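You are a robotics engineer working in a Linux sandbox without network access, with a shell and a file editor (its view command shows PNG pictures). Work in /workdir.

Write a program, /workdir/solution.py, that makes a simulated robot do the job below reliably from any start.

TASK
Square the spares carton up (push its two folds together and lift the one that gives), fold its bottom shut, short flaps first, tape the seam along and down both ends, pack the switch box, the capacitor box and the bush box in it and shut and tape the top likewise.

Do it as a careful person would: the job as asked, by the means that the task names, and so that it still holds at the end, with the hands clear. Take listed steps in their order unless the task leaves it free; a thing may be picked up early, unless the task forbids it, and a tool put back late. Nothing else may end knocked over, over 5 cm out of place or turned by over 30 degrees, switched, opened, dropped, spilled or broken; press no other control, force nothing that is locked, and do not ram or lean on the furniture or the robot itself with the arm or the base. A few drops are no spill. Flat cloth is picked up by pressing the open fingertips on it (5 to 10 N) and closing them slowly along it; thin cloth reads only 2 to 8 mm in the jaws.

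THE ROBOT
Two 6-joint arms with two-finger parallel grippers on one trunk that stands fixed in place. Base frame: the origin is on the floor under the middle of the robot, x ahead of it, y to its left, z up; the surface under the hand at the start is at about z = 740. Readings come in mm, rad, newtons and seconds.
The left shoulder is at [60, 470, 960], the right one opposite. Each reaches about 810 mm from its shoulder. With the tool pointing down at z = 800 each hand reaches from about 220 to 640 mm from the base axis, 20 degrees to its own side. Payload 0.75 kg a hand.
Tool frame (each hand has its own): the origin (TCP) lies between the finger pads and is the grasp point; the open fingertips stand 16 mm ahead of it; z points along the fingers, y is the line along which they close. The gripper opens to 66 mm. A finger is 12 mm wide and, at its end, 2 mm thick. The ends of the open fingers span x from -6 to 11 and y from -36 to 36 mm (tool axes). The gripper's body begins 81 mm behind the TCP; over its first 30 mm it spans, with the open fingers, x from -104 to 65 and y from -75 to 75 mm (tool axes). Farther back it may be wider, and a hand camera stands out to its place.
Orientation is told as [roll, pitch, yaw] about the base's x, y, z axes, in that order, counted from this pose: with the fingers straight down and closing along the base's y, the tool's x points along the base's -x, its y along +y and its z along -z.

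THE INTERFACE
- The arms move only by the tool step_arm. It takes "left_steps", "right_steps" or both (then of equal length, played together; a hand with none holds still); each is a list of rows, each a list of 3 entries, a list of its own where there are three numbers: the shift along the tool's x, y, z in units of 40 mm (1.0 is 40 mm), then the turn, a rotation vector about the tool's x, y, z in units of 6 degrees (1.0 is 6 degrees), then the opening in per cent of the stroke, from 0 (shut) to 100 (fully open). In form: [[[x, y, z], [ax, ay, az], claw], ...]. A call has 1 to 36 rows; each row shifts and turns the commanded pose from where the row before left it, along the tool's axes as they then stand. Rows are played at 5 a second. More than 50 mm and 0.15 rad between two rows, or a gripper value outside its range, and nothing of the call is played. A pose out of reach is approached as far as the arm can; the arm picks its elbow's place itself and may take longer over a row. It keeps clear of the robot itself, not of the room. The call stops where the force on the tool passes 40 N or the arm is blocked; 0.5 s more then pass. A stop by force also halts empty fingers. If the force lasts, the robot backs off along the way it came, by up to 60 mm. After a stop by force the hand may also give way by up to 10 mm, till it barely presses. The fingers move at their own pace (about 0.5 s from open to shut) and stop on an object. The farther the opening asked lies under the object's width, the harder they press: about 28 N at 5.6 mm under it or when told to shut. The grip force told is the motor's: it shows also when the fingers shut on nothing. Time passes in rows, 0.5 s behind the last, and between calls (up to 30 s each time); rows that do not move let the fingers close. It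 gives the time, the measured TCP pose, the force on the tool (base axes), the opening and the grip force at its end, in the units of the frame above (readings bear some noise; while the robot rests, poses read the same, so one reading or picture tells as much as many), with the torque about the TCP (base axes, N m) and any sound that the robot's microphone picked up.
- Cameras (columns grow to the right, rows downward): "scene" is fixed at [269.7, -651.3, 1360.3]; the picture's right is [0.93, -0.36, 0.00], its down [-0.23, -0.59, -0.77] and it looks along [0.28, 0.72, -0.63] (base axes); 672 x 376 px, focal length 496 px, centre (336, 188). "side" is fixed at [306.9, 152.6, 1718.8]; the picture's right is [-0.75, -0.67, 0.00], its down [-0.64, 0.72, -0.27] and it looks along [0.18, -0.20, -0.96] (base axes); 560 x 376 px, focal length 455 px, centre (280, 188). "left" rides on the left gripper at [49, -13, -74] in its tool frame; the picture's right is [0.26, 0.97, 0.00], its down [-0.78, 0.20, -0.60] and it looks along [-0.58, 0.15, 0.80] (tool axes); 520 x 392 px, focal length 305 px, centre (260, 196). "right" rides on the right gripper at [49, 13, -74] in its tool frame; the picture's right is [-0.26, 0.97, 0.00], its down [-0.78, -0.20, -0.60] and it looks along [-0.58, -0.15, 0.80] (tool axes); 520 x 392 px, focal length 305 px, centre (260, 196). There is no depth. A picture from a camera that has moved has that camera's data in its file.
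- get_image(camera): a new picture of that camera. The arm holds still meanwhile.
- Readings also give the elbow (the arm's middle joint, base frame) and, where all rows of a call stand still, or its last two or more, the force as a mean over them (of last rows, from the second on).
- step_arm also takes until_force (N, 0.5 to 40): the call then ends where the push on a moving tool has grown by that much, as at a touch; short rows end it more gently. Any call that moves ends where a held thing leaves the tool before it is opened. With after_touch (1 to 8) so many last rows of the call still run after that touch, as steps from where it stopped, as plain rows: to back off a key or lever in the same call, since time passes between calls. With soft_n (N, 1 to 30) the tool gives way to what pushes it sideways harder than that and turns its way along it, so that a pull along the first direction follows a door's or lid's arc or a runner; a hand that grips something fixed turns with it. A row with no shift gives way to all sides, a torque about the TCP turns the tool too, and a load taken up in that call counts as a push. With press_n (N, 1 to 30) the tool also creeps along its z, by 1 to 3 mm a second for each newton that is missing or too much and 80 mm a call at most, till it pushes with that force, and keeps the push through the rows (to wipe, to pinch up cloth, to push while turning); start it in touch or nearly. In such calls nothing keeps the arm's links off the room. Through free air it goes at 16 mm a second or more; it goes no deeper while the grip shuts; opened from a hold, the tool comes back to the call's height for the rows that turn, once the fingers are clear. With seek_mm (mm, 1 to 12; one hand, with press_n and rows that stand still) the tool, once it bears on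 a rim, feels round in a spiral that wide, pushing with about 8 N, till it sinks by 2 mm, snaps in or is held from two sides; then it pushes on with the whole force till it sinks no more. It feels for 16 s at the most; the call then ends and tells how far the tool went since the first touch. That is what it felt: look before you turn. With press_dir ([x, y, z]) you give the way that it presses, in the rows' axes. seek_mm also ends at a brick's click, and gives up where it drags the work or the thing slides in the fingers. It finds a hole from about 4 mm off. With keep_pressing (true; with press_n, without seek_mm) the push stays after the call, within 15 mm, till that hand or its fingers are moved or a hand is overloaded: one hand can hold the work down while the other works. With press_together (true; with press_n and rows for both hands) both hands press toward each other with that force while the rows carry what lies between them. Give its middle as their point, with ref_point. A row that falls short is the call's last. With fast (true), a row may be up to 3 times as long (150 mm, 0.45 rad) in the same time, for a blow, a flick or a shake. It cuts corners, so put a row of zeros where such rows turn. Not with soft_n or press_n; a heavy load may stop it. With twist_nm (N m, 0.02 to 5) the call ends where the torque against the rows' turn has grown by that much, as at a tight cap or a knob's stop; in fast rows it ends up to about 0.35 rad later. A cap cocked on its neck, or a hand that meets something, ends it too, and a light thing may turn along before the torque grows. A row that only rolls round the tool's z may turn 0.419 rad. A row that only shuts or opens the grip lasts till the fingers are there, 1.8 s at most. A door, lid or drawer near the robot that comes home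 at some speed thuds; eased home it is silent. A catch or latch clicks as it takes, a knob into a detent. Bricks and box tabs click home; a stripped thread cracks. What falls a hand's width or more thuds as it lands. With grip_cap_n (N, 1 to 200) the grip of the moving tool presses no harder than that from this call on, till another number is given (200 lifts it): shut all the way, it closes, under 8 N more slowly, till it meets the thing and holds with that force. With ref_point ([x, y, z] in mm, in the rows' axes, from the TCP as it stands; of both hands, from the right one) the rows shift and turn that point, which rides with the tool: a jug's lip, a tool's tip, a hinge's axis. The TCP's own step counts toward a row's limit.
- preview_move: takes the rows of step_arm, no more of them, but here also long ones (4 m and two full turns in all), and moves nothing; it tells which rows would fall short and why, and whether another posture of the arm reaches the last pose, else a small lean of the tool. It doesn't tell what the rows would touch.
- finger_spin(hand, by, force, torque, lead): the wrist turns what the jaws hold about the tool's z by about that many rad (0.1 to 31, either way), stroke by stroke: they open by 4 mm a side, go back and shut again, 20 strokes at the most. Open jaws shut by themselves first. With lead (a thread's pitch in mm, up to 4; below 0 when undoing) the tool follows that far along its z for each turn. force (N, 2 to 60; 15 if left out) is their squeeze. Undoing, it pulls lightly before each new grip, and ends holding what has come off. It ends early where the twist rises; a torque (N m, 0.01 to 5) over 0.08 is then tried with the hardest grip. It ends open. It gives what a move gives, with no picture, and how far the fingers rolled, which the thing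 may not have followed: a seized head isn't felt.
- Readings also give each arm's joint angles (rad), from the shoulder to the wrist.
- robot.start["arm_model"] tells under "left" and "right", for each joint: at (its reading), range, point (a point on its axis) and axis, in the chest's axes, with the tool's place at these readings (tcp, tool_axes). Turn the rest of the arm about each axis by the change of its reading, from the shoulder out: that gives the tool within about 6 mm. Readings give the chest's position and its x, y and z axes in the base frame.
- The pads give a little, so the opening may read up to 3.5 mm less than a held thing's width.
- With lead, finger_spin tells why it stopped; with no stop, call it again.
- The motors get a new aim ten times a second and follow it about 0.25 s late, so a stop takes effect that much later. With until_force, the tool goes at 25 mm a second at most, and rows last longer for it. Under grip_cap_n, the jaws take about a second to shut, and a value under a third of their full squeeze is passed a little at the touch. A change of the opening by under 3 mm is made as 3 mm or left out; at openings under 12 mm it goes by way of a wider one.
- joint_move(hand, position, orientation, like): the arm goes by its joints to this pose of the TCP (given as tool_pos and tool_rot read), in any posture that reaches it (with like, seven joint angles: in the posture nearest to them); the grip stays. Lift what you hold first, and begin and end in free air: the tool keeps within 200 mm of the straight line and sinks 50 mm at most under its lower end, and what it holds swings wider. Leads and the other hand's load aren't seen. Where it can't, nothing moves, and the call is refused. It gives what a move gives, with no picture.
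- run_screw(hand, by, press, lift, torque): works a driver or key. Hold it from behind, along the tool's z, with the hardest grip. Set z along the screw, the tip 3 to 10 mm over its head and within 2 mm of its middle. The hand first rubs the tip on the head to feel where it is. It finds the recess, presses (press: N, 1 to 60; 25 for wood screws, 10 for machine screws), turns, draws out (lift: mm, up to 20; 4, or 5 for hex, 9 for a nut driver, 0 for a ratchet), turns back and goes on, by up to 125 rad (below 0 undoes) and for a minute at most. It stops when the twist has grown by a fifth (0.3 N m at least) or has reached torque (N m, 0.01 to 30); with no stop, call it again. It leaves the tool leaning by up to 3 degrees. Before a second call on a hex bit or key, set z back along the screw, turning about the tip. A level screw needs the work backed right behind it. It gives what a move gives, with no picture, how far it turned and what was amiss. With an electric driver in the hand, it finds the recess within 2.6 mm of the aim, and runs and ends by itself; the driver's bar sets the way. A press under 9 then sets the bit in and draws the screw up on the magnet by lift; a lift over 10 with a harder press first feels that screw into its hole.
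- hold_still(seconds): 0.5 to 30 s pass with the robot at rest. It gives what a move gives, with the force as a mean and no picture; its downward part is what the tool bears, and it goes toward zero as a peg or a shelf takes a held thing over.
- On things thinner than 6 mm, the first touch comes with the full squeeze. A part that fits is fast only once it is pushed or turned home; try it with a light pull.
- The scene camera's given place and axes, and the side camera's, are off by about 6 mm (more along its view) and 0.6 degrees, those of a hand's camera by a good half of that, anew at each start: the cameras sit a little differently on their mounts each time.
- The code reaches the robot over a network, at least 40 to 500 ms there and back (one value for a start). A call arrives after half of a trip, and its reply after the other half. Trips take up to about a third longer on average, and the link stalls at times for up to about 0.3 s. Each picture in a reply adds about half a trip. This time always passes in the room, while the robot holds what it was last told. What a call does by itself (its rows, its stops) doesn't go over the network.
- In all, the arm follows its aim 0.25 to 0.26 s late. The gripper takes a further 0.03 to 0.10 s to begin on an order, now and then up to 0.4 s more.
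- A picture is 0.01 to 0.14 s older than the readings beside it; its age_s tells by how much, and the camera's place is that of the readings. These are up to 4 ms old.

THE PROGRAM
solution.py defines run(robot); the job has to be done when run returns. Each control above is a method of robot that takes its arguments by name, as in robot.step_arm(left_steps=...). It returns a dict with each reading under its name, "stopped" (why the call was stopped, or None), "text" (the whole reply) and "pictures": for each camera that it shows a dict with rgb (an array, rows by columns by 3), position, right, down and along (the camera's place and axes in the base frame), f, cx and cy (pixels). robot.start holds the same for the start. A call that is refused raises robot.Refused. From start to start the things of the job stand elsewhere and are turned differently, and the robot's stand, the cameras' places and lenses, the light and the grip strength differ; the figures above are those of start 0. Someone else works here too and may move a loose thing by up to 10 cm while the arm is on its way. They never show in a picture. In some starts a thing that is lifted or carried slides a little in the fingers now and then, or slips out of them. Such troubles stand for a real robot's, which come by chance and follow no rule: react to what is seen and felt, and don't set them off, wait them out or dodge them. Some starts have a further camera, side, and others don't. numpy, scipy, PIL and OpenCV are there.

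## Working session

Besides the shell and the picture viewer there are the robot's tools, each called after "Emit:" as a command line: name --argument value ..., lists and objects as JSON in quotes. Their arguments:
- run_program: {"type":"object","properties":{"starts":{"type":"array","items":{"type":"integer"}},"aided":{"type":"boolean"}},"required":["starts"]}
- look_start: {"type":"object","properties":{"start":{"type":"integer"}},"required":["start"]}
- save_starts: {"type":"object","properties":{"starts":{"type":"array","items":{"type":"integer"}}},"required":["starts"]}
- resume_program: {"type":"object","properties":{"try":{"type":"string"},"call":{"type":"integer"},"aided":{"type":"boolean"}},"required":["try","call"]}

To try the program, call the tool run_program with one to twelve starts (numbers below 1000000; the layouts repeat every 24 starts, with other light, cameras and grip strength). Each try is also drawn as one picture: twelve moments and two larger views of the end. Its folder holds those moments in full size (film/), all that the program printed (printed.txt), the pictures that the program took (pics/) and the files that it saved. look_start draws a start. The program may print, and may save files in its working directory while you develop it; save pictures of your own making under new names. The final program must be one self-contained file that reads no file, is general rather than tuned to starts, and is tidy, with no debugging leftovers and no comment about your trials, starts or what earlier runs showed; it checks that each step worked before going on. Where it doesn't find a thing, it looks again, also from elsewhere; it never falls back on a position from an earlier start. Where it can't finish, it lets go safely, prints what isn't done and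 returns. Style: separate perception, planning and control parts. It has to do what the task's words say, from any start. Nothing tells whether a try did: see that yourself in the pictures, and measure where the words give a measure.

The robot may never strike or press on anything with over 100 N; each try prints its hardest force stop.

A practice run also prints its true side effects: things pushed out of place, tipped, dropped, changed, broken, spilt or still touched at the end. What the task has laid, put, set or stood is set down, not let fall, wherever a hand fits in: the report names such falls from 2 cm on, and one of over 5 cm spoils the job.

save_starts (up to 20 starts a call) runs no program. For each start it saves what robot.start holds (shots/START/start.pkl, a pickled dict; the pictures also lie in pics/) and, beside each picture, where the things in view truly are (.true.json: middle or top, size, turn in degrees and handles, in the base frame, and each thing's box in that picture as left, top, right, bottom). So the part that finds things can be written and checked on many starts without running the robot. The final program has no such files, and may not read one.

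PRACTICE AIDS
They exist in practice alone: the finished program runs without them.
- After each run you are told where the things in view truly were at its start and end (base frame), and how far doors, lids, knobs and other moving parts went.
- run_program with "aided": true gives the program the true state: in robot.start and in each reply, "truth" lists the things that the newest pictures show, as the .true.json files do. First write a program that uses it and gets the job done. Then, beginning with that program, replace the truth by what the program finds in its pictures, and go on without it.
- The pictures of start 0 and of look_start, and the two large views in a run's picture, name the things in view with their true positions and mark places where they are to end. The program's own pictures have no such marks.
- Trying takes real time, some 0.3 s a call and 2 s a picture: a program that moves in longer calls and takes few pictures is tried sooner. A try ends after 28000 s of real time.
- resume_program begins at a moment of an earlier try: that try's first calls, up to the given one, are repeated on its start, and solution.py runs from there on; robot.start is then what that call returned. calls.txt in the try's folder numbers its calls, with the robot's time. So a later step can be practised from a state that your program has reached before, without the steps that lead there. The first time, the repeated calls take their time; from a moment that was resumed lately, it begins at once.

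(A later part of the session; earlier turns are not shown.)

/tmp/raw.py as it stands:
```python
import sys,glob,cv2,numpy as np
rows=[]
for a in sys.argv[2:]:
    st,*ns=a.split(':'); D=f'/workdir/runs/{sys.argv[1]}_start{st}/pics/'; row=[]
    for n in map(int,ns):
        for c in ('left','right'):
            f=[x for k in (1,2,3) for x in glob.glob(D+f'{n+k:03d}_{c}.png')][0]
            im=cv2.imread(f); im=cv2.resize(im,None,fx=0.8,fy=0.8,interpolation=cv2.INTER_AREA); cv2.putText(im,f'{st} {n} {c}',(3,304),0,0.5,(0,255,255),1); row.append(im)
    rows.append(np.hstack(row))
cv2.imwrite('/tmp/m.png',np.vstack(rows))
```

View /tmp/m.png

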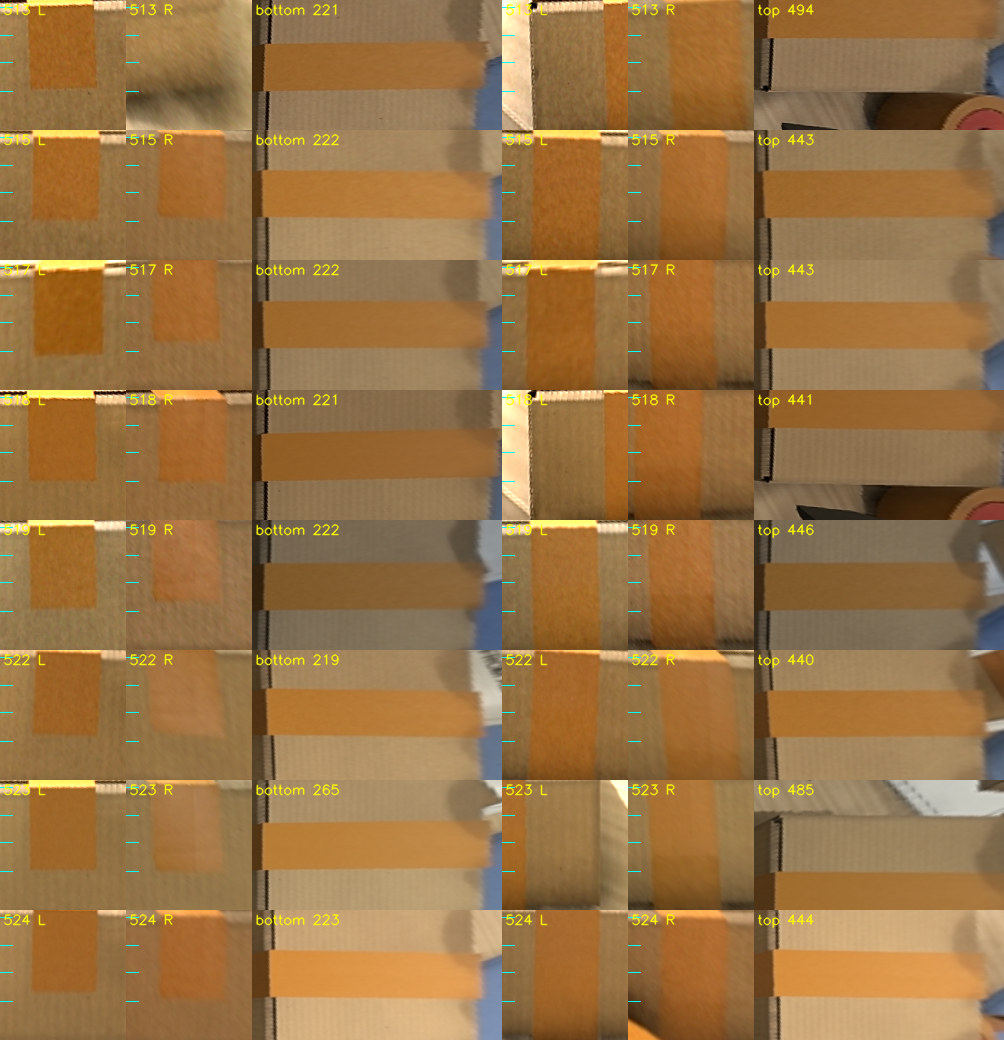

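View /tmp/p.png

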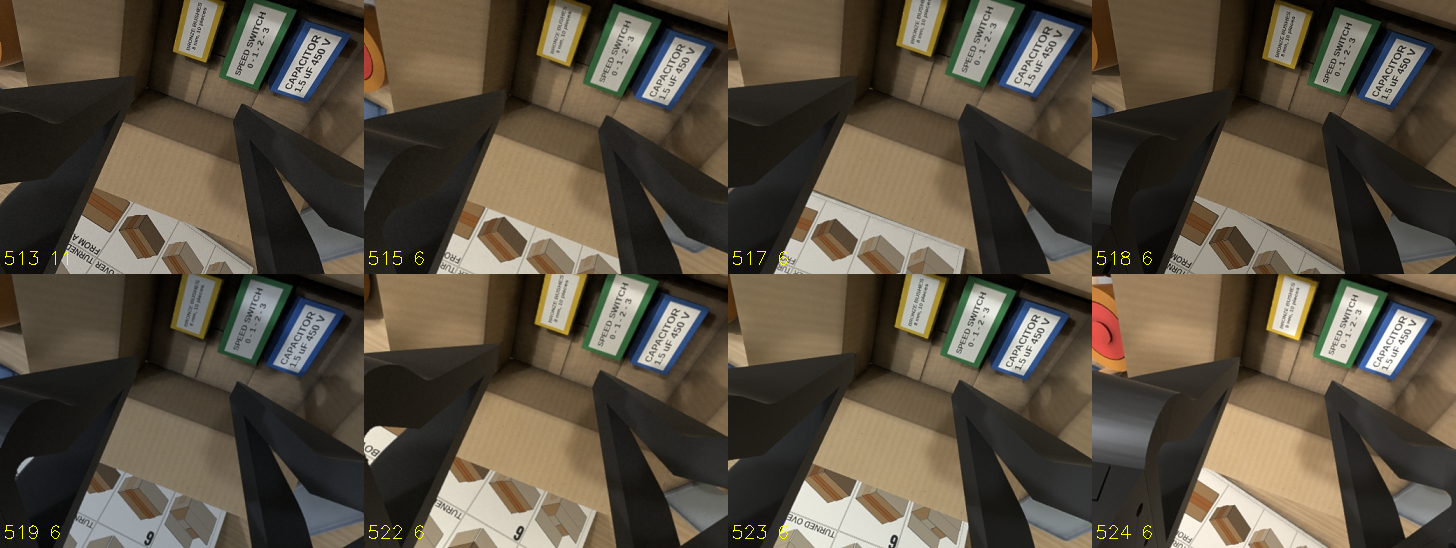

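```bash
cd /workdir && python3 /tmp/raw.py 092 513:221:494 518:221:441 523:265:485; ls runs/092_start513/pics/*.png | sed 's/.*\///' | awk -F_ '$1>=285 && $1<=410' | tr '\n' ' '; sed -n 974,1034p solution.py; sed -n 1237,1368p solution.py
```

```text
285_right.png 287_scene.png 288_side.png 289_left.png 290_right.png 296_scene.png 297_side.png 298_left.png 299_right.png 302_left.png 309_left.png 312_scene.png 313_side.png 314_left.png 315_right.png 318_left.png 323_scene.png 324_side.png 325_left.png 326_right.png 329_left.png 333_scene.png 334_side.png 335_left.png 336_right.png 339_left.png 343_scene.png 344_side.png 345_left.png 346_right.png 349_left.png 354_scene.png 355_side.png 356_left.png 357_right.png 360_left.png 367_left.png 369_scene.png 370_side.png 371_left.png 372_right.png 375_left.png 379_scene.png 380_side.png 381_left.png 382_right.png 385_left.png 392_left.png 394_scene.png 395_side.png 396_left.png 397_right.png 399_scene.png 400_side.png 401_left.png 402_right.png 409_scene.png 410_side.png # ---------------------------------------------------------------------------
# Perception: the boxes and the tape gun.
# ---------------------------------------------------------------------------

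Kind = namedtuple("Kind", "name size hues saturation")
BOXES = (Kind("switch box", (80, 46, 36), (95, 175), 0.3), Kind("capacitor box", (70, 42, 34), (200, 245), 0.45),
         Kind("bush box", (60, 40, 30), (37, 62), 0.55))
TRAY = Kind("tray", (270, 130, 12), None, None)


class Box:
    """A small box that stands upright: the middle of its labelled top, and the bearing of its long side."""

    LABEL_SHARES = [[0.87], [0.68]]

    def __init__(self, kind, top, yaw, likeness=1.0):
        self.kind, self.top, self.yaw, self.likeness = kind, top, yaw, likeness

    @classmethod
    def tray_under(cls, boxes):
        places = np.array([box.top[:2] for box in boxes])
        row = np.linalg.svd(places - places.mean(axis=0))[2][0]
        return cls(TRAY, vec(*places.mean(axis=0), TABLE + TRAY.size[2]), bearing(row))

    def block(self):
        return Block(self.top - self.kind.size[2] / 2 * Z, turn(Z, self.yaw), vec(*self.kind.size) / 2 + 3)

    def edges(self, eye):
        sides = (turn(Z, self.yaw) * self.kind.size * (1, 1, -1)).T
        corner, faces, (long, short) = self.top - (sides[0] + sides[1]) / 2, [], sides[:2] * self.LABEL_SHARES
        segments = [(self.top + (sense * b - a) / 2, a) for a, b in ((long, short), (short, long)) for sense in (1, -1)]
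        for run, a, b in (np.roll(sides, i, axis=0) for i in range(3)):
            segments += [(corner + start, run) for start in (0, a, b, a + b)]
            faces += [(corner + start, a, b) for start in (0, run)]
        points, tangents = outline(np.array(segments), 5)
        return points, tangents, unhidden(points, eye, np.array(faces))

    @classmethod
    def find(cls, kind, views, around, reach):
        """The box of that kind that stands at the level of `around`, within reach of it."""
        def silhouette(view):
            mask = np.uint8(view.coloured(kind.hues, kind.saturation))
            mask = cv2.morphologyEx(mask, cv2.MORPH_CLOSE, np.ones((3, 3)))
            for contour in cv2.findContours(mask, cv2.RETR_EXTERNAL, cv2.CHAIN_APPROX_SIMPLE)[0]:
                cv2.fillConvexPoly(mask, cv2.convexHull(contour), 1)
            return mask

        def made(values):
            return cls(kind, values[:3], values[3])

        (length, width, height), (x, y) = kind.size, grid(66, 48)
        marks = (np.abs(x) < length / 2 + 3) & (np.abs(y) < width / 2 + 3)
        place, _, alike = best_match(views, silhouette, marks, around + height / 2 * Z, reach, range(0, 180, 15), 3)
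        rough = placings([cls(kind, place + height / 2 * Z, yaw) for yaw in range(0, 180, 8)], views, 24, 2.5, 3)
        boxes = [fitted(made, np.r_[box.top + shift, box.yaw], (8, 8, 1.5, 10), views, (3, 2, 2))
                 for box, shift in rough]
        box = max(boxes, key=lambda found: merit(found, views, 1.5))
        box.likeness = min(likeness(box, views), alike / 2)
        return box


class Scene:
    """What is known of the things on the table, and the looks that keep it known."""

    ROOM = [block_between((245, -900, 700), (1000, 900, TABLE)), block_between((-400, -900, 700), (160, 900, 835)),
            block_between((615, -250, 700), (1000, 200, 1005))]
    SEARCH_PLACES = (vec(450, 270, TABLE), vec(400, 120, TABLE), vec(480, 400, TABLE))

    def __init__(self, control, eyes):
        self.control, self.eyes = control, eyes
        self.flat = self.carton = self.gun = self.gun_place = self.held = self.tray = self.snag = None
        self.outcomes, self.boxes, self.packed, self.taped = [], {}, [], False

    def obstacles(self):
        things = filter(None, (*self.boxes.values(), self.tray, not self.held and self.gun))
        return self.ROOM + [thing.block() for thing in things] + (self.carton.blocks() if self.carton else [])

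    def clearance(self, goals):
        """The least gap between the hands at these goals and the things beside the carton."""
        gun, gaps = (self.gun.at(np.array([centre for centre, _ in Gun.BALLS])), vec(*[r for _, r in Gun.BALLS])), []
        for name, goal in goals.items():
            hand = self.control.hands[name]
            centres, radii = hand.balls(hand.arm.postures(goal.p, goal.R)[0], goal.gap)
            gaps += [(distance_to(thing.block(), centres) - radii).min() for thing in (self.tray, *self.boxes.values())]
            gaps.append(apart(centres, radii, *gun))
        return min(gaps)

    def survey(self):
        middle, sides = self.eyes.survey()
        self.flat = FlatCarton.find(middle)
        if self.flat.likeness < 0.68:
            self.look()
        self.find_gun(sides)
        self.gun_place = self.gun.handy(back=18)
        for kind in BOXES:
            self.boxes[kind] = self.search("the " + kind.name, partial(Box.find, kind), "left", sides,
                                           vec(450, 250, TABLE + 4), 300)
        self.tray = Box.tray_under(self.boxes.values())

    def find_gun(self, views):
        find = partial(Gun.find, known=[self.gun] if self.gun else [])
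        self.gun = self.search("the tape gun", find, "right", views, vec(450, -350, TABLE), 300)
        self.snag = self.gun.depth_in_cloth(views)

    def look_for_gun(self):
        self.find_gun(self.eyes.look_down({"right": vec(*self.gun.at(Gun.ROLL)[:2], TABLE)}))

    def search(self, name, find, hand, views, around, reach):
        """Finds a thing in these views, or else looks for it from other places."""
        thing, side = find(views, around, reach), self.control.hands[hand].side
        for place in (around, *(place * (1, side, 1) for place in self.SEARCH_PLACES)):
            if thing.likeness < 0.14:
                thing = find(self.eyes.look_down({hand: place}), place, 300)
        if thing.likeness < 0.14:
            raise Trouble(name + " is not to be found")
        return thing

    def expect(self, *cartons):
        """The carton is about to become one of these, unless it stays as it is."""
        self.outcomes = [*cartons, self.carton] if self.carton else list(cartons)

    def done(self):
        self.carton = self.outcomes[0]

    def look(self):
        """Finds the carton afresh, and sees whether a shut end is taped all along."""
        guesses = self.outcomes or ([self.carton] if self.carton else [])
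        target = guesses[0].centre if guesses else self.flat.middle
        toward = guesses[0].u if guesses and guesses[0].sealed else np.zeros(3)
        for choice in (0, 3, 7):
            views = self.eyes.look_at(target, choice, toward)
            carton = guesses and Carton.find(views, guesses)
            if self.flat and (flat := FlatCarton.find(views)).likeness > 0.68:
                if not carton or merit(flat.as_carton(), views) > merit(carton, views):
                    self.flat, self.carton, self.outcomes = flat, None, []
                    return
            if carton and carton.likeness > 0.14:
                self.flat, self.carton, self.outcomes = None, carton, []
                if carton.shear < 22:
                    self.flat, self.carton = FlatCarton(*carton.centre[:2], carton.yaw, 0), None
                self.taped = carton.sealed and (self.taped or not carton.bare_spots(views))
                return
        raise Trouble("the carton is not to be seen as it should be")

    def confirm_flat(self):
        seen = FlatCarton.find(self.eyes.views())
        if min(seen.likeness, self.flat.likeness) > 0.6 and seen.offset(self.flat.middle, self.flat.yaw) > 9:
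            raise Mishap("the carton was moved")

    def confirm_carton(self):
        views, carton = self.eyes.views(), self.carton
        if likeness(carton, views) < 0.18:
            seen = Carton.find(views, [carton], flaps=False)
            if seen.offset(carton.x, carton.y, carton.yaw) > 9 and merit(seen, views) > merit(carton, views) + 12:
                raise Mishap("the carton was moved")

    def confirm_gun(self):
        before, place = self.gun, self.control.right.p
        self.gun = self.search("the tape gun", partial(Gun.find, known=[before]), "right", self.eyes.views(["right"]),
                               before.at(Gun.ROLL), 140)
        if self.gun.offset(before) + np.linalg.norm(self.control.right.p - place) > 24:
            raise Mishap("the tape gun was moved")

    def confirm_box(self, kind):
        before, place = self.boxes[kind], self.control.left.p
        self.boxes[kind] = box = self.search("the " + kind.name, partial(Box.find, kind), "left",
                                             [self.eyes.view("left")], before.top - kind.size[2] * Z, 120)
        if np.linalg.norm(box.top - before.top) + np.linalg.norm(self.control.left.p - place) > 12:
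            raise Mishap(f"the {kind.name} was moved")

    def sees_packed(self, kind):
        """Looks for that box with the left hand, which is over the carton."""
        if self.carton.holds(kind, self.eyes.view("left")):
            del self.boxes[kind]
            self.packed.append(kind)
        return kind in self.packed

    def hold(self, held):
        self.held, self.control.right.load = held, held.load() if held else Load()

    def measure_grip(self):
        """Sees how the gun sits in the hand; it may have slid toward the fingertips or tipped."""
        hand, views = self.control.right, self.eyes.views()
        meant = self.held.moved(hand.p, hand.R).pried(np.zeros(3))
        guns = [meant.changed(vec(0, 0, -slid, 0, tipped, 0)).fitted(views, (8, 3, 6, 4, 6, 5), (10, 7, 5, 3, 2, 1.5))
                for slid, tipped in product((0, 11, 22), (0, -7, 7))]
        gun = max(guns, key=lambda found: merit(found, views, 1.5))
        if gun.likeness > 0.14:
            self.hold(gun.pried(np.zeros(3), -1).within(hand.p, hand.R))
        if gun.likeness <= 0.14 or self.held.slid > 15:
            raise Mishap("the tape gun has shifted in the hand")
```

View /tmp/m.png

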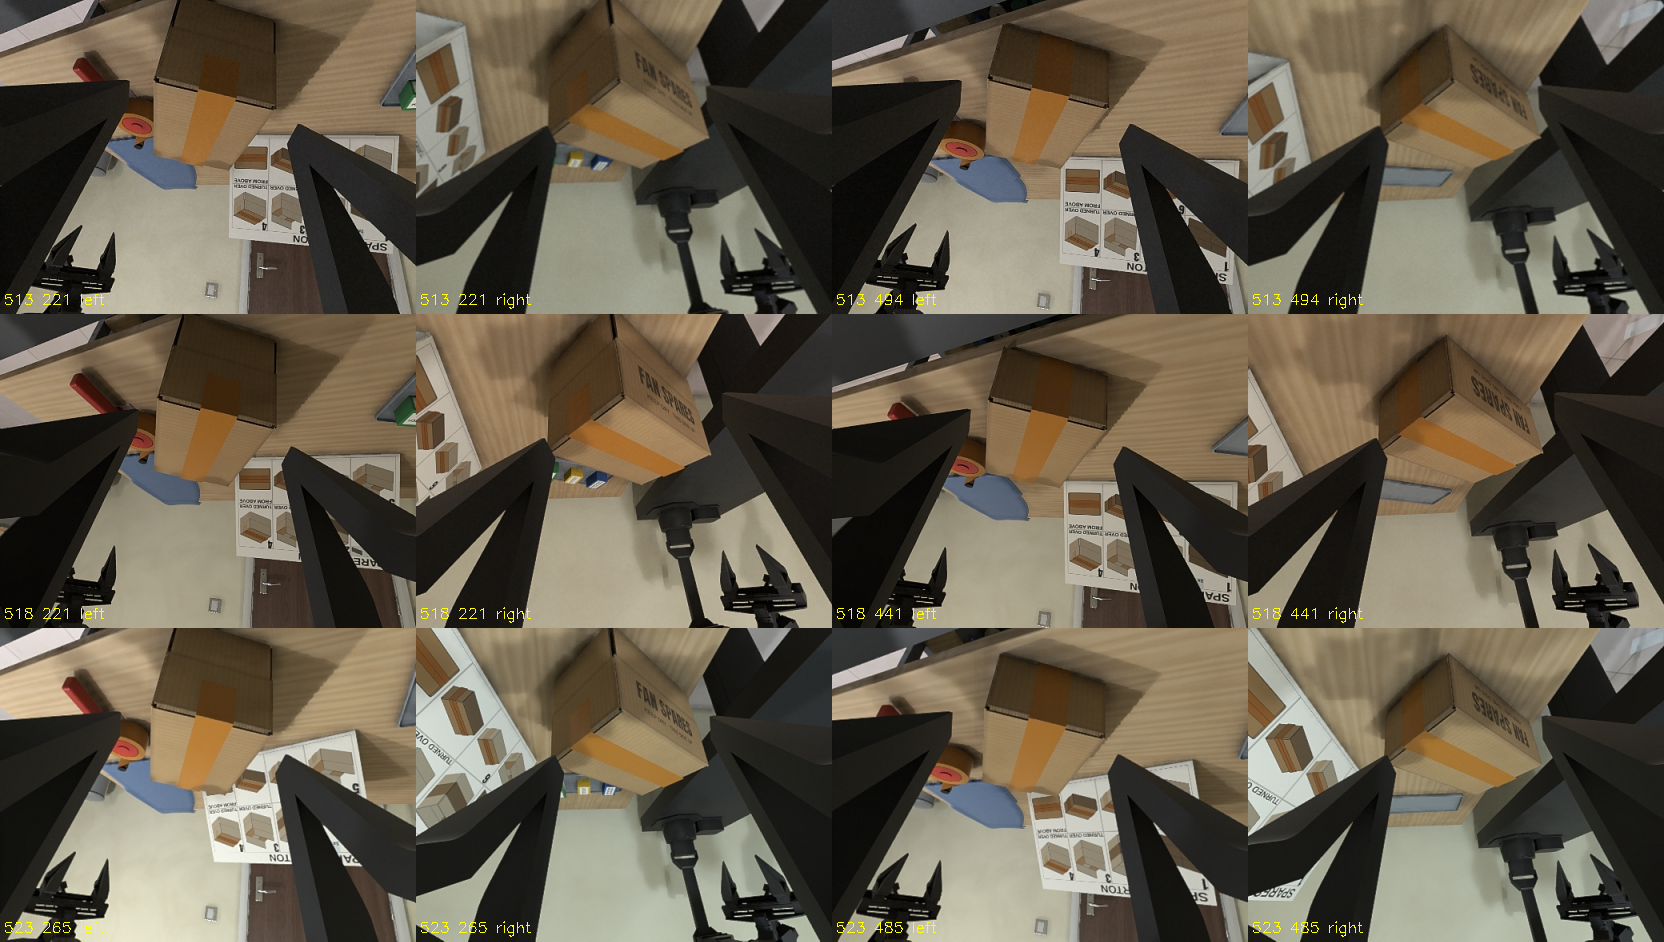

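```bash
cd /workdir && python3 - <<'E'
import cv2,numpy as np
D='runs/092_start513/pics/'
ims=[]
for n in (302,318,329,339,349,360,375,385):
    im=cv2.imread(D+f'{n}_left.png'); im=cv2.resize(im,None,fx=0.8,fy=0.8,interpolation=cv2.INTER_AREA); cv2.putText(im,str(n),(3,304),0,0.6,(0,255,255),1); ims.append(im)
cv2.imwrite('/tmp/q.png',np.vstack([np.hstack(ims[:4]),np.hstack(ims[4:])]))
E
sed -n 2023,2112p solution.py; grep -n "def jaw_gap" -A14 solution.py; grep -n "def above_box" -A14 solution.py; sed -n 286,345p runs/092_start513/calls.txt | tr '\n' ';'
```

```text
# ---------------------------------------------------------------------------
# The job: look, choose the step that the carton's state calls for, do it, look again.
# ---------------------------------------------------------------------------

TRIES = 8


def next_step(scene, worker):
    """The name of what is to be done next and the work that does it, or None when all is done."""
    carton = scene.carton
    if scene.flat:
        place = flat_place(scene)
        if scene.flat.offset(place, 0) > 18:
            return "draw the flat carton near", partial(worker.drag_flat, place)
        return "open the carton", worker.open_flat
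    if carton.lying:
        if carton.shear < 85:
            return "square the carton", worker.crease_walls
        pose = np.clip((carton.x, carton.y, carton.yaw), *LYING_RANGE)
        if carton.offset(*pose) > 25:
            return "bring the carton into reach", partial(worker.slide, pose)
        return "stand the carton up", worker.stand_up
    if scene.taped:
        if carton.closed:
            return None
        if carton.offset(*TIPPING_POSE) > 25:
            return "turn the carton to face the robot", partial(worker.slide, TIPPING_POSE)
        return "lay the carton over", worker.lay_down
    if carton.closed and scene.boxes:
        if max(carton.flaps[2:]) > -35:
            return "spread the long flaps", partial(worker.spread, True)
        if max(carton.flaps[:2]) > -35:
            return "spread the short flaps", partial(worker.spread, False)
        kind = next(iter(scene.boxes))
        return "pack the " + kind.name, partial(worker.pack, kind)
    if max(carton.flaps[2:]) < 25 and min(carton.flaps[:2]) < 74:
        return "fold the short flaps", worker.fold_shorts
    if min(carton.flaps[2:]) < 40:
        return "fold the long flaps", worker.fold_longs
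    if carton.offset(*TAPING_POSE) > 18:
        return "turn the carton for taping", partial(worker.slide, TAPING_POSE)
    if scene.snag > -7:
        return "free the tape gun from the cloth", worker.free_gun
    if scene.gun.offset(scene.gun.handy()) > 16:
        return "bring the tape gun into reach", worker.shift_gun
    return "tape the seam", worker.tape


def left_undone(scene):
    carton, undone = scene.carton, []
    if not carton or carton.shear < 80:
        undone.append("squaring the carton")
    if not (carton and (carton.closed or scene.taped)):
        undone.append("shutting and taping the bottom")
    undone += [f"packing the {kind.name}" for kind in BOXES if kind not in scene.packed]
    if not (carton and carton.closed and scene.taped):
        undone.append("shutting and taping the top")
    return undone


def work_through(scene, worker):
    tries = Counter()
    while step := next_step(scene, worker):
        name, work = step
        key = name, bool(scene.carton and scene.carton.closed)
        tries[key] += 1
        if tries[key] > TRIES:
            raise Trouble(f"could not {name}")
        print(name)
        try:
            work()
        except Mishap as mishap:
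            print("  cut short:", mishap)
            worker.withdraw()
        scene.look()


def run(robot):
    control = Control(robot)
    scene = Scene(control, Eyes(control, robot.start["pictures"]))
    worker = Worker(control, scene)
    control.obstacles = scene.obstacles
    try:
        scene.survey()
        work_through(scene, worker)
        print("done")
    except (Trouble, robot.Refused) as trouble:
        print(f"stopped: {trouble}. Not done: {'; '.join(left_undone(scene))}")
        with suppress(Trouble, robot.Refused):
            worker.withdraw()
1586:def jaw_gap(box, boxes):
1587-    """The widest opening with which the fingers pass between a box and its neighbours."""
1588-    def passes(gap):
1589-        p, R = above_box(box, 0, gap)[:2]
1590-        tips = p + R @ FINGERTIP + np.outer((1, -1), R[:, 1]) * (gap / 2 + 2)
1591-        return all(distance_to(other.block(), tips).min() > 1 for other in boxes if other is not box)
1592-
1593-    least = box.kind.size[1] + 8
1594-    return next(filter(passes, np.arange(FULL_GAP, least, -2)), least)
1595-
1596-
1597-def in_carton(carton, kind, height, gap=None):
1598-    """The left hand with a box at its place in the carton, leaning away from the end wall."""
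1599-    along, roll = ((0, 4), (56, -10), (-54, 14))[BOXES.index(kind)]
1600-    p = carton.floor + along * carton.u - 14 * carton.v + (kind.size[2] + height) * Z
1580:def above_box(box, height, gap, aside=-12):
1581-    """The left jaws across a box, off its middle so that the camera keeps clear of the carton's flap."""
1582-    R = axes(-Z, x=turn(Z, wrap(box.yaw + 115, 180) - 115) @ X)
1583-    return Goal(box.top + (height - 3) * Z + aside * R[:, 0], R, gap)
1584-
1585-
1586-def jaw_gap(box, boxes):
1587-    """The widest opening with which the fingers pass between a box and its neighbours."""
1588-    def passes(gap):
1589-        p, R = above_box(box, 0, gap)[:2]
1590-        tips = p + R @ FINGERTIP + np.outer((1, -1), R[:, 1]) * (gap / 2 + 2)
1591-        return all(distance_to(other.block(), tips).min() > 1 for other in boxes if other is not box)
1592-
1593-    least = box.kind.size[1] + 8
1594-    return next(filter(passes, np.arange(FULL_GAP, least, -2)), least)
286 564.3 s get_image;287 564.5 s get_image;288 564.6 s get_image;289 572.7 s step_arm;290 574.1 s step_arm;291 574.2 s get_image;292 577.2 s step_arm;293 578.6 s step_arm;294 583.0 s step_arm;295 587.8 s step_arm;296 587.9 s get_image;297 588.0 s get_image;298 588.1 s get_image;299 588.2 s get_image;300 595.9 s step_arm;301 597.3 s step_arm;302 597.4 s get_image;303 599.2 s step_arm;304 602.4 s step_arm;305 607.1 s step_arm;306 607.4 s get_image;307 607.5 s get_image;308 607.6 s get_image;309 607.8 s get_image;310 615.0 s step_arm;311 616.4 s step_arm;312 616.5 s get_image;313 618.3 s step_arm;314 621.5 s step_arm;315 626.0 s step_arm;316 626.1 s get_image;317 626.3 s get_image;318 626.4 s get_image;319 626.5 s get_image;320 634.2 s step_arm;321 635.6 s step_arm;322 635.7 s get_image;323 638.7 s step_arm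;324 640.1 s step_arm;325 644.4 s step_arm;326 648.9 s step_arm;327 649.0 s get_image;328 649.1 s get_image;329 649.3 s get_image;330 649.4 s get_image;331 657.1 s step_arm;332 658.5 s step_arm;333 658.6 s get_image;334 661.6 s step_arm;335 663.2 s step_arm;336 669.0 s step_arm;337 670.6 s step_arm;338 671.8 s step_arm;339 674.0 s step_arm;340 674.1 s get_image;341 677.3 s step_arm;342 677.4 s get_image;343 677.5 s get_image;344 677.7 s get_image;345 677.8 s get_image;
```

View /tmp/q.png

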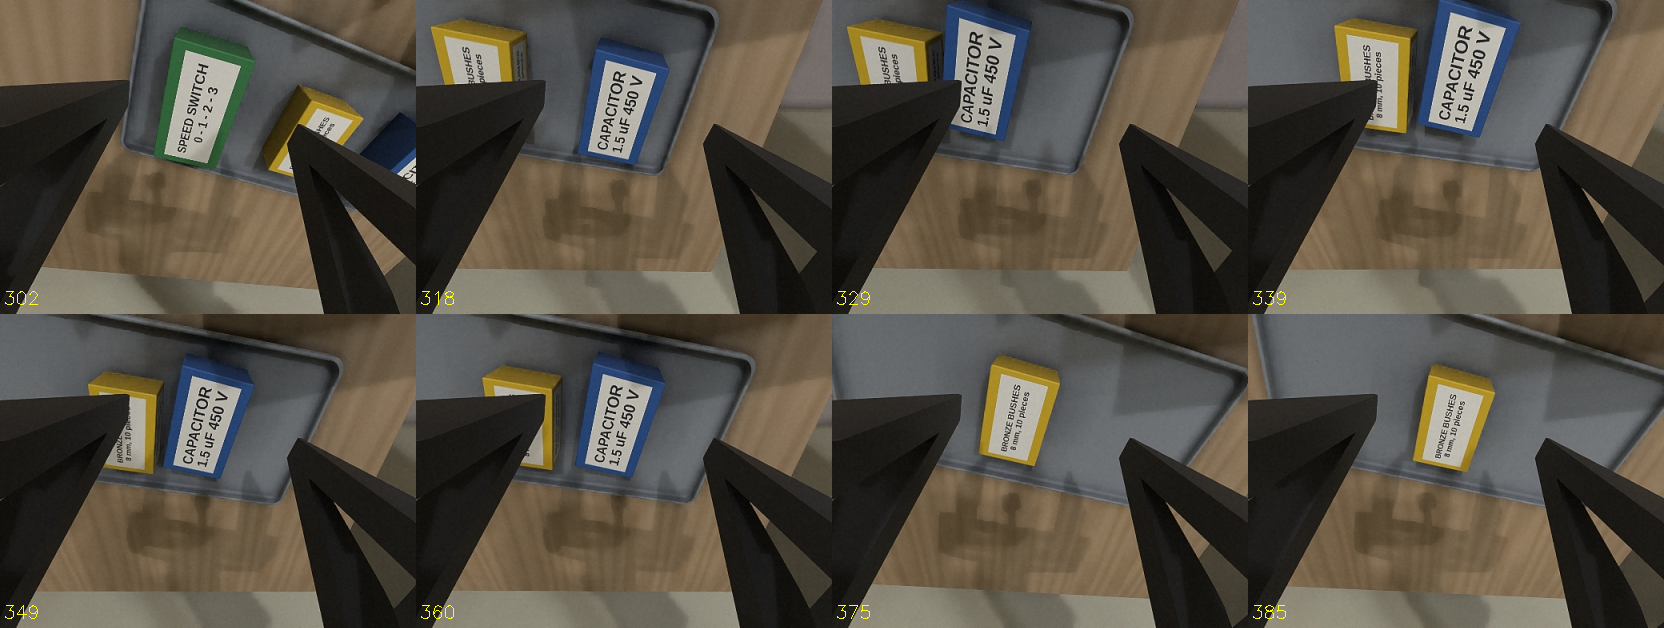

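Emit:
run_program --starts '[7200,7202,7203,7204,7206,7207,7210,7216,7221,7222]'

```text
start 7200: the program ran to its end; ended at 885 s after 435 calls; force stops 0; side effects: none; picture: runs/093_start7200/film.png
truly, at the start (base frame, mm): spares carton middle [401.0, -5.0, 742.0], turned -101.0 degrees; switch box middle [582.0, 282.0, 762.0], turned -78.0 degrees; spares carton inside top [359.0, 3.0, 818.0], turned -101.0 degrees; capacitor box middle [415.0, 256.0, 761.0], turned -85.0 degrees; bush box middle [498.0, 269.0, 759.0], turned -81.0 degrees; spares carton back wall middle [371.0, -152.0, 751.0], turned to 178.0 degrees (shut 90.0, open 0.0); spares carton back bottom flap middle [286.0, -135.0, 751.0], turned to 0.0 degrees (shut 90.0, open 0.0); spares carton right wall middle [364.0, -187.0, 744.0], turned to 2.0 degrees (shut 90.0, open 0.0); spares carton right bottom flap middle [283.0, -170.0, 744.0], turned to -0.0 degrees (shut 90.0, open 0.0); spares carton front bottom flap middle [316.0, 12.0, 742.0], turned to 0.0 degrees (shut 90.0, open 0.0); spares carton back top flap middle [456.0, -169.0, 751.0], turned to 0.0 degrees (shut 90.0, open 0.0); spares carton left wall middle [408.0, 29.0, 748.0], turned to 2.0 degrees (shut 90.0, open 0.0); spares carton left bottom flap middle [327.0, 46.0, 748.0], turned to 0.0 degrees (shut 90.0, open 0.0); spares carton right top flap middle [445.0, -203.0, 744.0], turned to -0.0 degrees (shut 90.0, open 0.0); spares carton front top flap middle [485.0, -22.0, 742.0], turned to 0.0 degrees (shut 90.0, open 0.0); spares tray middle [498.0, 269.0, 746.0], turned -81.0 degrees
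truly, at the end (base frame, mm): spares carton middle [438.0, -48.0, 790.0], turned -35.0 degrees; red tape gun middle [456.0, -371.0, 769.0], turned 0.0 degrees; spares carton left top flap middle [334.0, -69.0, 834.0], turned to 90.0 degrees (shut 90.0, open 0.0); spares carton left wall middle [302.0, -48.0, 790.0], turned to 89.9 degrees (shut 90.0, open 0.0); spares carton right top flap middle [455.0, -153.0, 834.0], turned to 90.0 degrees (shut 90.0, open 0.0); spares carton right wall middle [486.0, -175.0, 790.0], turned to 89.9 degrees (shut 90.0, open 0.0); spares carton back top flap middle [372.0, -143.0, 838.0], turned to 90.1 degrees (shut 90.0, open 0.0); spares carton back wall middle [351.0, -174.0, 790.0], turned to 90.1 degrees (shut 90.0, open 0.0); spares carton front top flap middle [416.0, -79.0, 838.0], turned to 90.3 degrees (shut 90.0, open 0.0)
truly, parts that move: spares carton back wall turns from 90 (shut) to 0 (open) degrees: 178 at the start, 45 to 178 on the way, 90.1 at the end; spares carton back bottom flap turns from 90 (shut) to 0 (open) degrees: 0 at the start, 0 to 90.3 on the way, 90 at the end; spares carton right wall turns from 90 (shut) to 0 (open) degrees: 2 at the start, 2 to 135 on the way, 89.9 at the end; spares carton right bottom flap turns from 90 (shut) to 0 (open) degrees: -0 at the start, -0.6 to 133.6 on the way, 89.7 at the end; spares carton front bottom flap turns from 90 (shut) to 0 (open) degrees: 0 at the start, 0 to 90.3 on the way, 90 at the end; spares carton back top flap turns from 90 (shut) to 0 (open) degrees: 0 at the start, -97.5 to 90.3 on the way, 90.1 at the end; spares carton left wall turns from 90 (shut) to 0 (open) degrees: 2 at the start, 2 to 135 on the way, 89.9 at the end; spares carton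 left bottom flap turns from 90 (shut) to 0 (open) degrees: 0 at the start, -0.8 to 134.5 on the way, 89.7 at the end
draw the flat carton near
open the carton
square the carton
stand the carton up
fold the short flaps
fold the long flaps
turn the carton for taping
free the tape gun from the cloth
tape the seam
turn the carton to face the robot
lay the carton over
stand the carton up
spread the long flaps
spread the short flaps
pack the switch box
pack the capacitor box
pack the bush box
fold the short flaps
fold the long flaps
turn the carton for taping
tape the seam
done

start 7202: the program ran to its end; ended at 994 s after 418 calls; force stops 0; side effects: none; picture: runs/093_start7202/film.png
truly, at the start (base frame, mm): spares carton middle [448.0, 25.0, 742.0], turned -98.0 degrees; switch box middle [522.0, 293.0, 762.0], turned -72.0 degrees; spares carton inside top [407.0, 31.0, 818.0], turned -98.0 degrees; capacitor box middle [357.0, 250.0, 761.0], turned -79.0 degrees; bush box middle [439.0, 272.0, 759.0], turned -75.0 degrees; spares carton back bottom flap middle [341.0, -111.0, 751.0], turned to 0.0 degrees (shut 90.0, open 0.0); spares carton back wall middle [427.0, -123.0, 751.0], turned to 178.0 degrees (shut 90.0, open 0.0); spares carton front bottom flap middle [363.0, 38.0, 742.0], turned to 0.0 degrees (shut 90.0, open 0.0); spares carton left bottom flap middle [372.0, 72.0, 748.0], turned to 0.0 degrees (shut 90.0, open 0.0); spares carton left wall middle [454.0, 60.0, 748.0], turned to 2.0 degrees (shut 90.0, open 0.0); spares carton back top flap middle [512.0, -136.0, 751.0], turned to 0.0 degrees (shut 90.0, open 0.0); spares tray middle [439.0, 272.0, 746.0], turned -75.0 degrees; spares carton front top flap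 middle [534.0, 12.0, 742.0], turned to 0.0 degrees (shut 90.0, open 0.0); spares carton left top flap middle [535.0, 48.0, 748.0], turned to 0.0 degrees (shut 90.0, open 0.0); red tape gun middle [442.0, -349.0, 769.0], turned -3.0 degrees; leaflet middle [747.0, 13.0, 873.0], turned -86.0 degrees
truly, at the end (base frame, mm): spares carton middle [428.0, -50.0, 790.0], turned -35.0 degrees; red tape gun middle [430.0, -346.0, 769.0], turned -3.0 degrees; spares carton left top flap middle [324.0, -71.0, 834.0], turned to 90.0 degrees (shut 90.0, open 0.0); spares carton left wall middle [293.0, -50.0, 790.0], turned to 89.9 degrees (shut 90.0, open 0.0); spares carton right top flap middle [445.0, -155.0, 834.0], turned to 90.0 degrees (shut 90.0, open 0.0); spares carton right wall middle [477.0, -177.0, 790.0], turned to 89.9 degrees (shut 90.0, open 0.0); spares carton back top flap middle [363.0, -145.0, 838.0], turned to 90.0 degrees (shut 90.0, open 0.0); spares carton back wall middle [341.0, -176.0, 790.0], turned to 90.1 degrees (shut 90.0, open 0.0); spares carton front top flap middle [407.0, -81.0, 838.0], turned to 90.3 degrees (shut 90.0, open 0.0)
truly, parts that move: spares carton back bottom flap turns from 90 (shut) to 0 (open) degrees: 0 at the start, 0 to 90.3 on the way, 90 at the end; spares carton back wall turns from 90 (shut) to 0 (open) degrees: 178 at the start, 45 to 178 on the way, 90.1 at the end; spares carton front bottom flap turns from 90 (shut) to 0 (open) degrees: 0 at the start, 0 to 90.3 on the way, 90 at the end; spares carton left bottom flap turns from 90 (shut) to 0 (open) degrees: 0 at the start, -1 to 134.5 on the way, 89.7 at the end; spares carton left wall turns from 90 (shut) to 0 (open) degrees: 2 at the start,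 2 to 135 on the way, 89.9 at the end; spares carton back top flap turns from 90 (shut) to 0 (open) degrees: 0 at the start, -92.8 to 90.3 on the way, 90 at the end; spares carton front top flap turns from 90 (shut) to 0 (open) degrees: 0 at the start, -90.6 to 90.3 on the way, 90.3 at the end; spares carton left top flap turns from 90 (shut) to 0 (open) degrees: 0 at the start, -95.9 to 133.4 on the way, 90 at the end
draw the flat carton near
open the carton
square the carton
stand the carton up
fold the short flaps
fold the long flaps
turn the carton for taping
tape the seam
turn the carton to face the robot
lay the carton over
stand the carton up
spread the long flaps
spread the short flaps
pack the switch box
pack the capacitor box
pack the bush box
fold the short flaps
fold the long flaps
turn the carton for taping
tape the seam
done

start 7203: the program ran to its end; ended at 1050 s after 438 calls; force stops 0; side effects: none; picture: runs/093_start7203/film.png
truly, at the start (base frame, mm): spares carton middle [493.0, 34.0, 742.0], turned -85.0 degrees; switch box middle [574.0, 256.0, 762.0], turned -94.0 degrees; spares carton inside top [451.0, 30.0, 818.0], turned -85.0 degrees; capacitor box middle [405.0, 278.0, 761.0], turned -101.0 degrees; bush box middle [490.0, 267.0, 759.0], turned -98.0 degrees; spares tray middle [490.0, 267.0, 746.0], turned -98.0 degrees; spares carton back bottom flap middle [421.0, -123.0, 751.0], turned to 0.0 degrees (shut 90.0, open 0.0); spares carton front bottom flap middle [407.0, 26.0, 742.0], turned to 0.0 degrees (shut 90.0, open 0.0); spares carton left bottom flap middle [408.0, 62.0, 748.0], turned to 0.0 degrees (shut 90.0, open 0.0); spares carton back wall middle [507.0, -115.0, 751.0], turned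 to 178.0 degrees (shut 90.0, open 0.0); spares carton left wall middle [490.0, 69.0, 748.0], turned to 2.0 degrees (shut 90.0, open 0.0); spares carton back top flap middle [593.0, -108.0, 751.0], turned to 0.0 degrees (shut 90.0, open 0.0); spares carton front top flap middle [579.0, 42.0, 742.0], turned to 0.0 degrees (shut 90.0, open 0.0); spares carton left top flap middle [572.0, 76.0, 748.0], turned to 0.0 degrees (shut 90.0, open 0.0); red tape gun middle [452.0, -335.0, 769.0], turned 6.0 degrees
truly, at the end (base frame, mm): spares carton middle [434.0, -43.0, 790.0], turned -35.0 degrees; red tape gun middle [438.0, -335.0, 769.0], turned 7.0 degrees; spares carton left top flap middle [329.0, -64.0, 834.0], turned to 90.0 degrees (shut 90.0, open 0.0); spares carton left wall middle [298.0, -42.0, 790.0], turned to 90.0 degrees (shut 90.0, open 0.0); spares carton right top flap middle [450.0, -148.0, 834.0], turned to 90.0 degrees (shut 90.0, open 0.0); spares carton right wall middle [481.0, -170.0, 790.0], turned to 90.0 degrees (shut 90.0, open 0.0); spares carton back top flap middle [368.0, -138.0, 838.0], turned to 90.1 degrees (shut 90.0, open 0.0); spares carton back wall middle [346.0, -169.0, 790.0], turned to 90.0 degrees (shut 90.0, open 0.0); spares carton front top flap middle [412.0, -74.0, 838.0], turned to 90.3 degrees (shut 90.0, open 0.0)
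truly, parts that move: spares carton back bottom flap turns from 90 (shut) to 0 (open) degrees: 0 at the start, 0 to 90.3 on the way, 90 at the end; spares carton front bottom flap turns from 90 (shut) to 0 (open) degrees: 0 at the start, 0 to 90.3 on the way, 90 at the end; spares carton left bottom flap turns from 90 (shut) to 0 (open) degrees: 0 at the start, -0.3 to 134.3 on the way, 89.7 at the end; spares carton back wall turns from 90 (shut) to 0 (open) degrees: 178 at the start, 45 to 178 on the way, 90 at the end; spares carton left wall turns from 90 (shut) to 0 (open) degrees: 2 at the start, 2 to 135 on the way, 90 at the end; spares carton back top flap turns from 90 (shut) to 0 (open) degrees: 0 at the start, -98.4 to 90.3 on the way, 90.1 at the end; spares carton front top flap turns from 90 (shut) to 0 (open) degrees: 0 at the start, -92.2 to 90.3 on the way, 90.3 at the end; spares carton left top flap turns from 90 (shut) to 0 (open) degrees: 0 at the start, -96.8 to 133.3 on the way, 90 at the end
draw the flat carton near
open the carton
square the carton
stand the carton up
fold the short flaps
fold the long flaps
turn the carton for taping
free the tape gun from the cloth
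tape the seam
turn the carton to face the robot
lay the carton over
stand the carton up
spread the long flaps
spread the short flaps
pack the switch box
pack the capacitor box
pack the bush box
fold the short flaps
fold the long flaps
turn the carton for taping
tape the seam
done

start 7204: the program ran to its end; ended at 962 s after 438 calls; force stops 0; side effects: none; picture: runs/093_start7204/film.png
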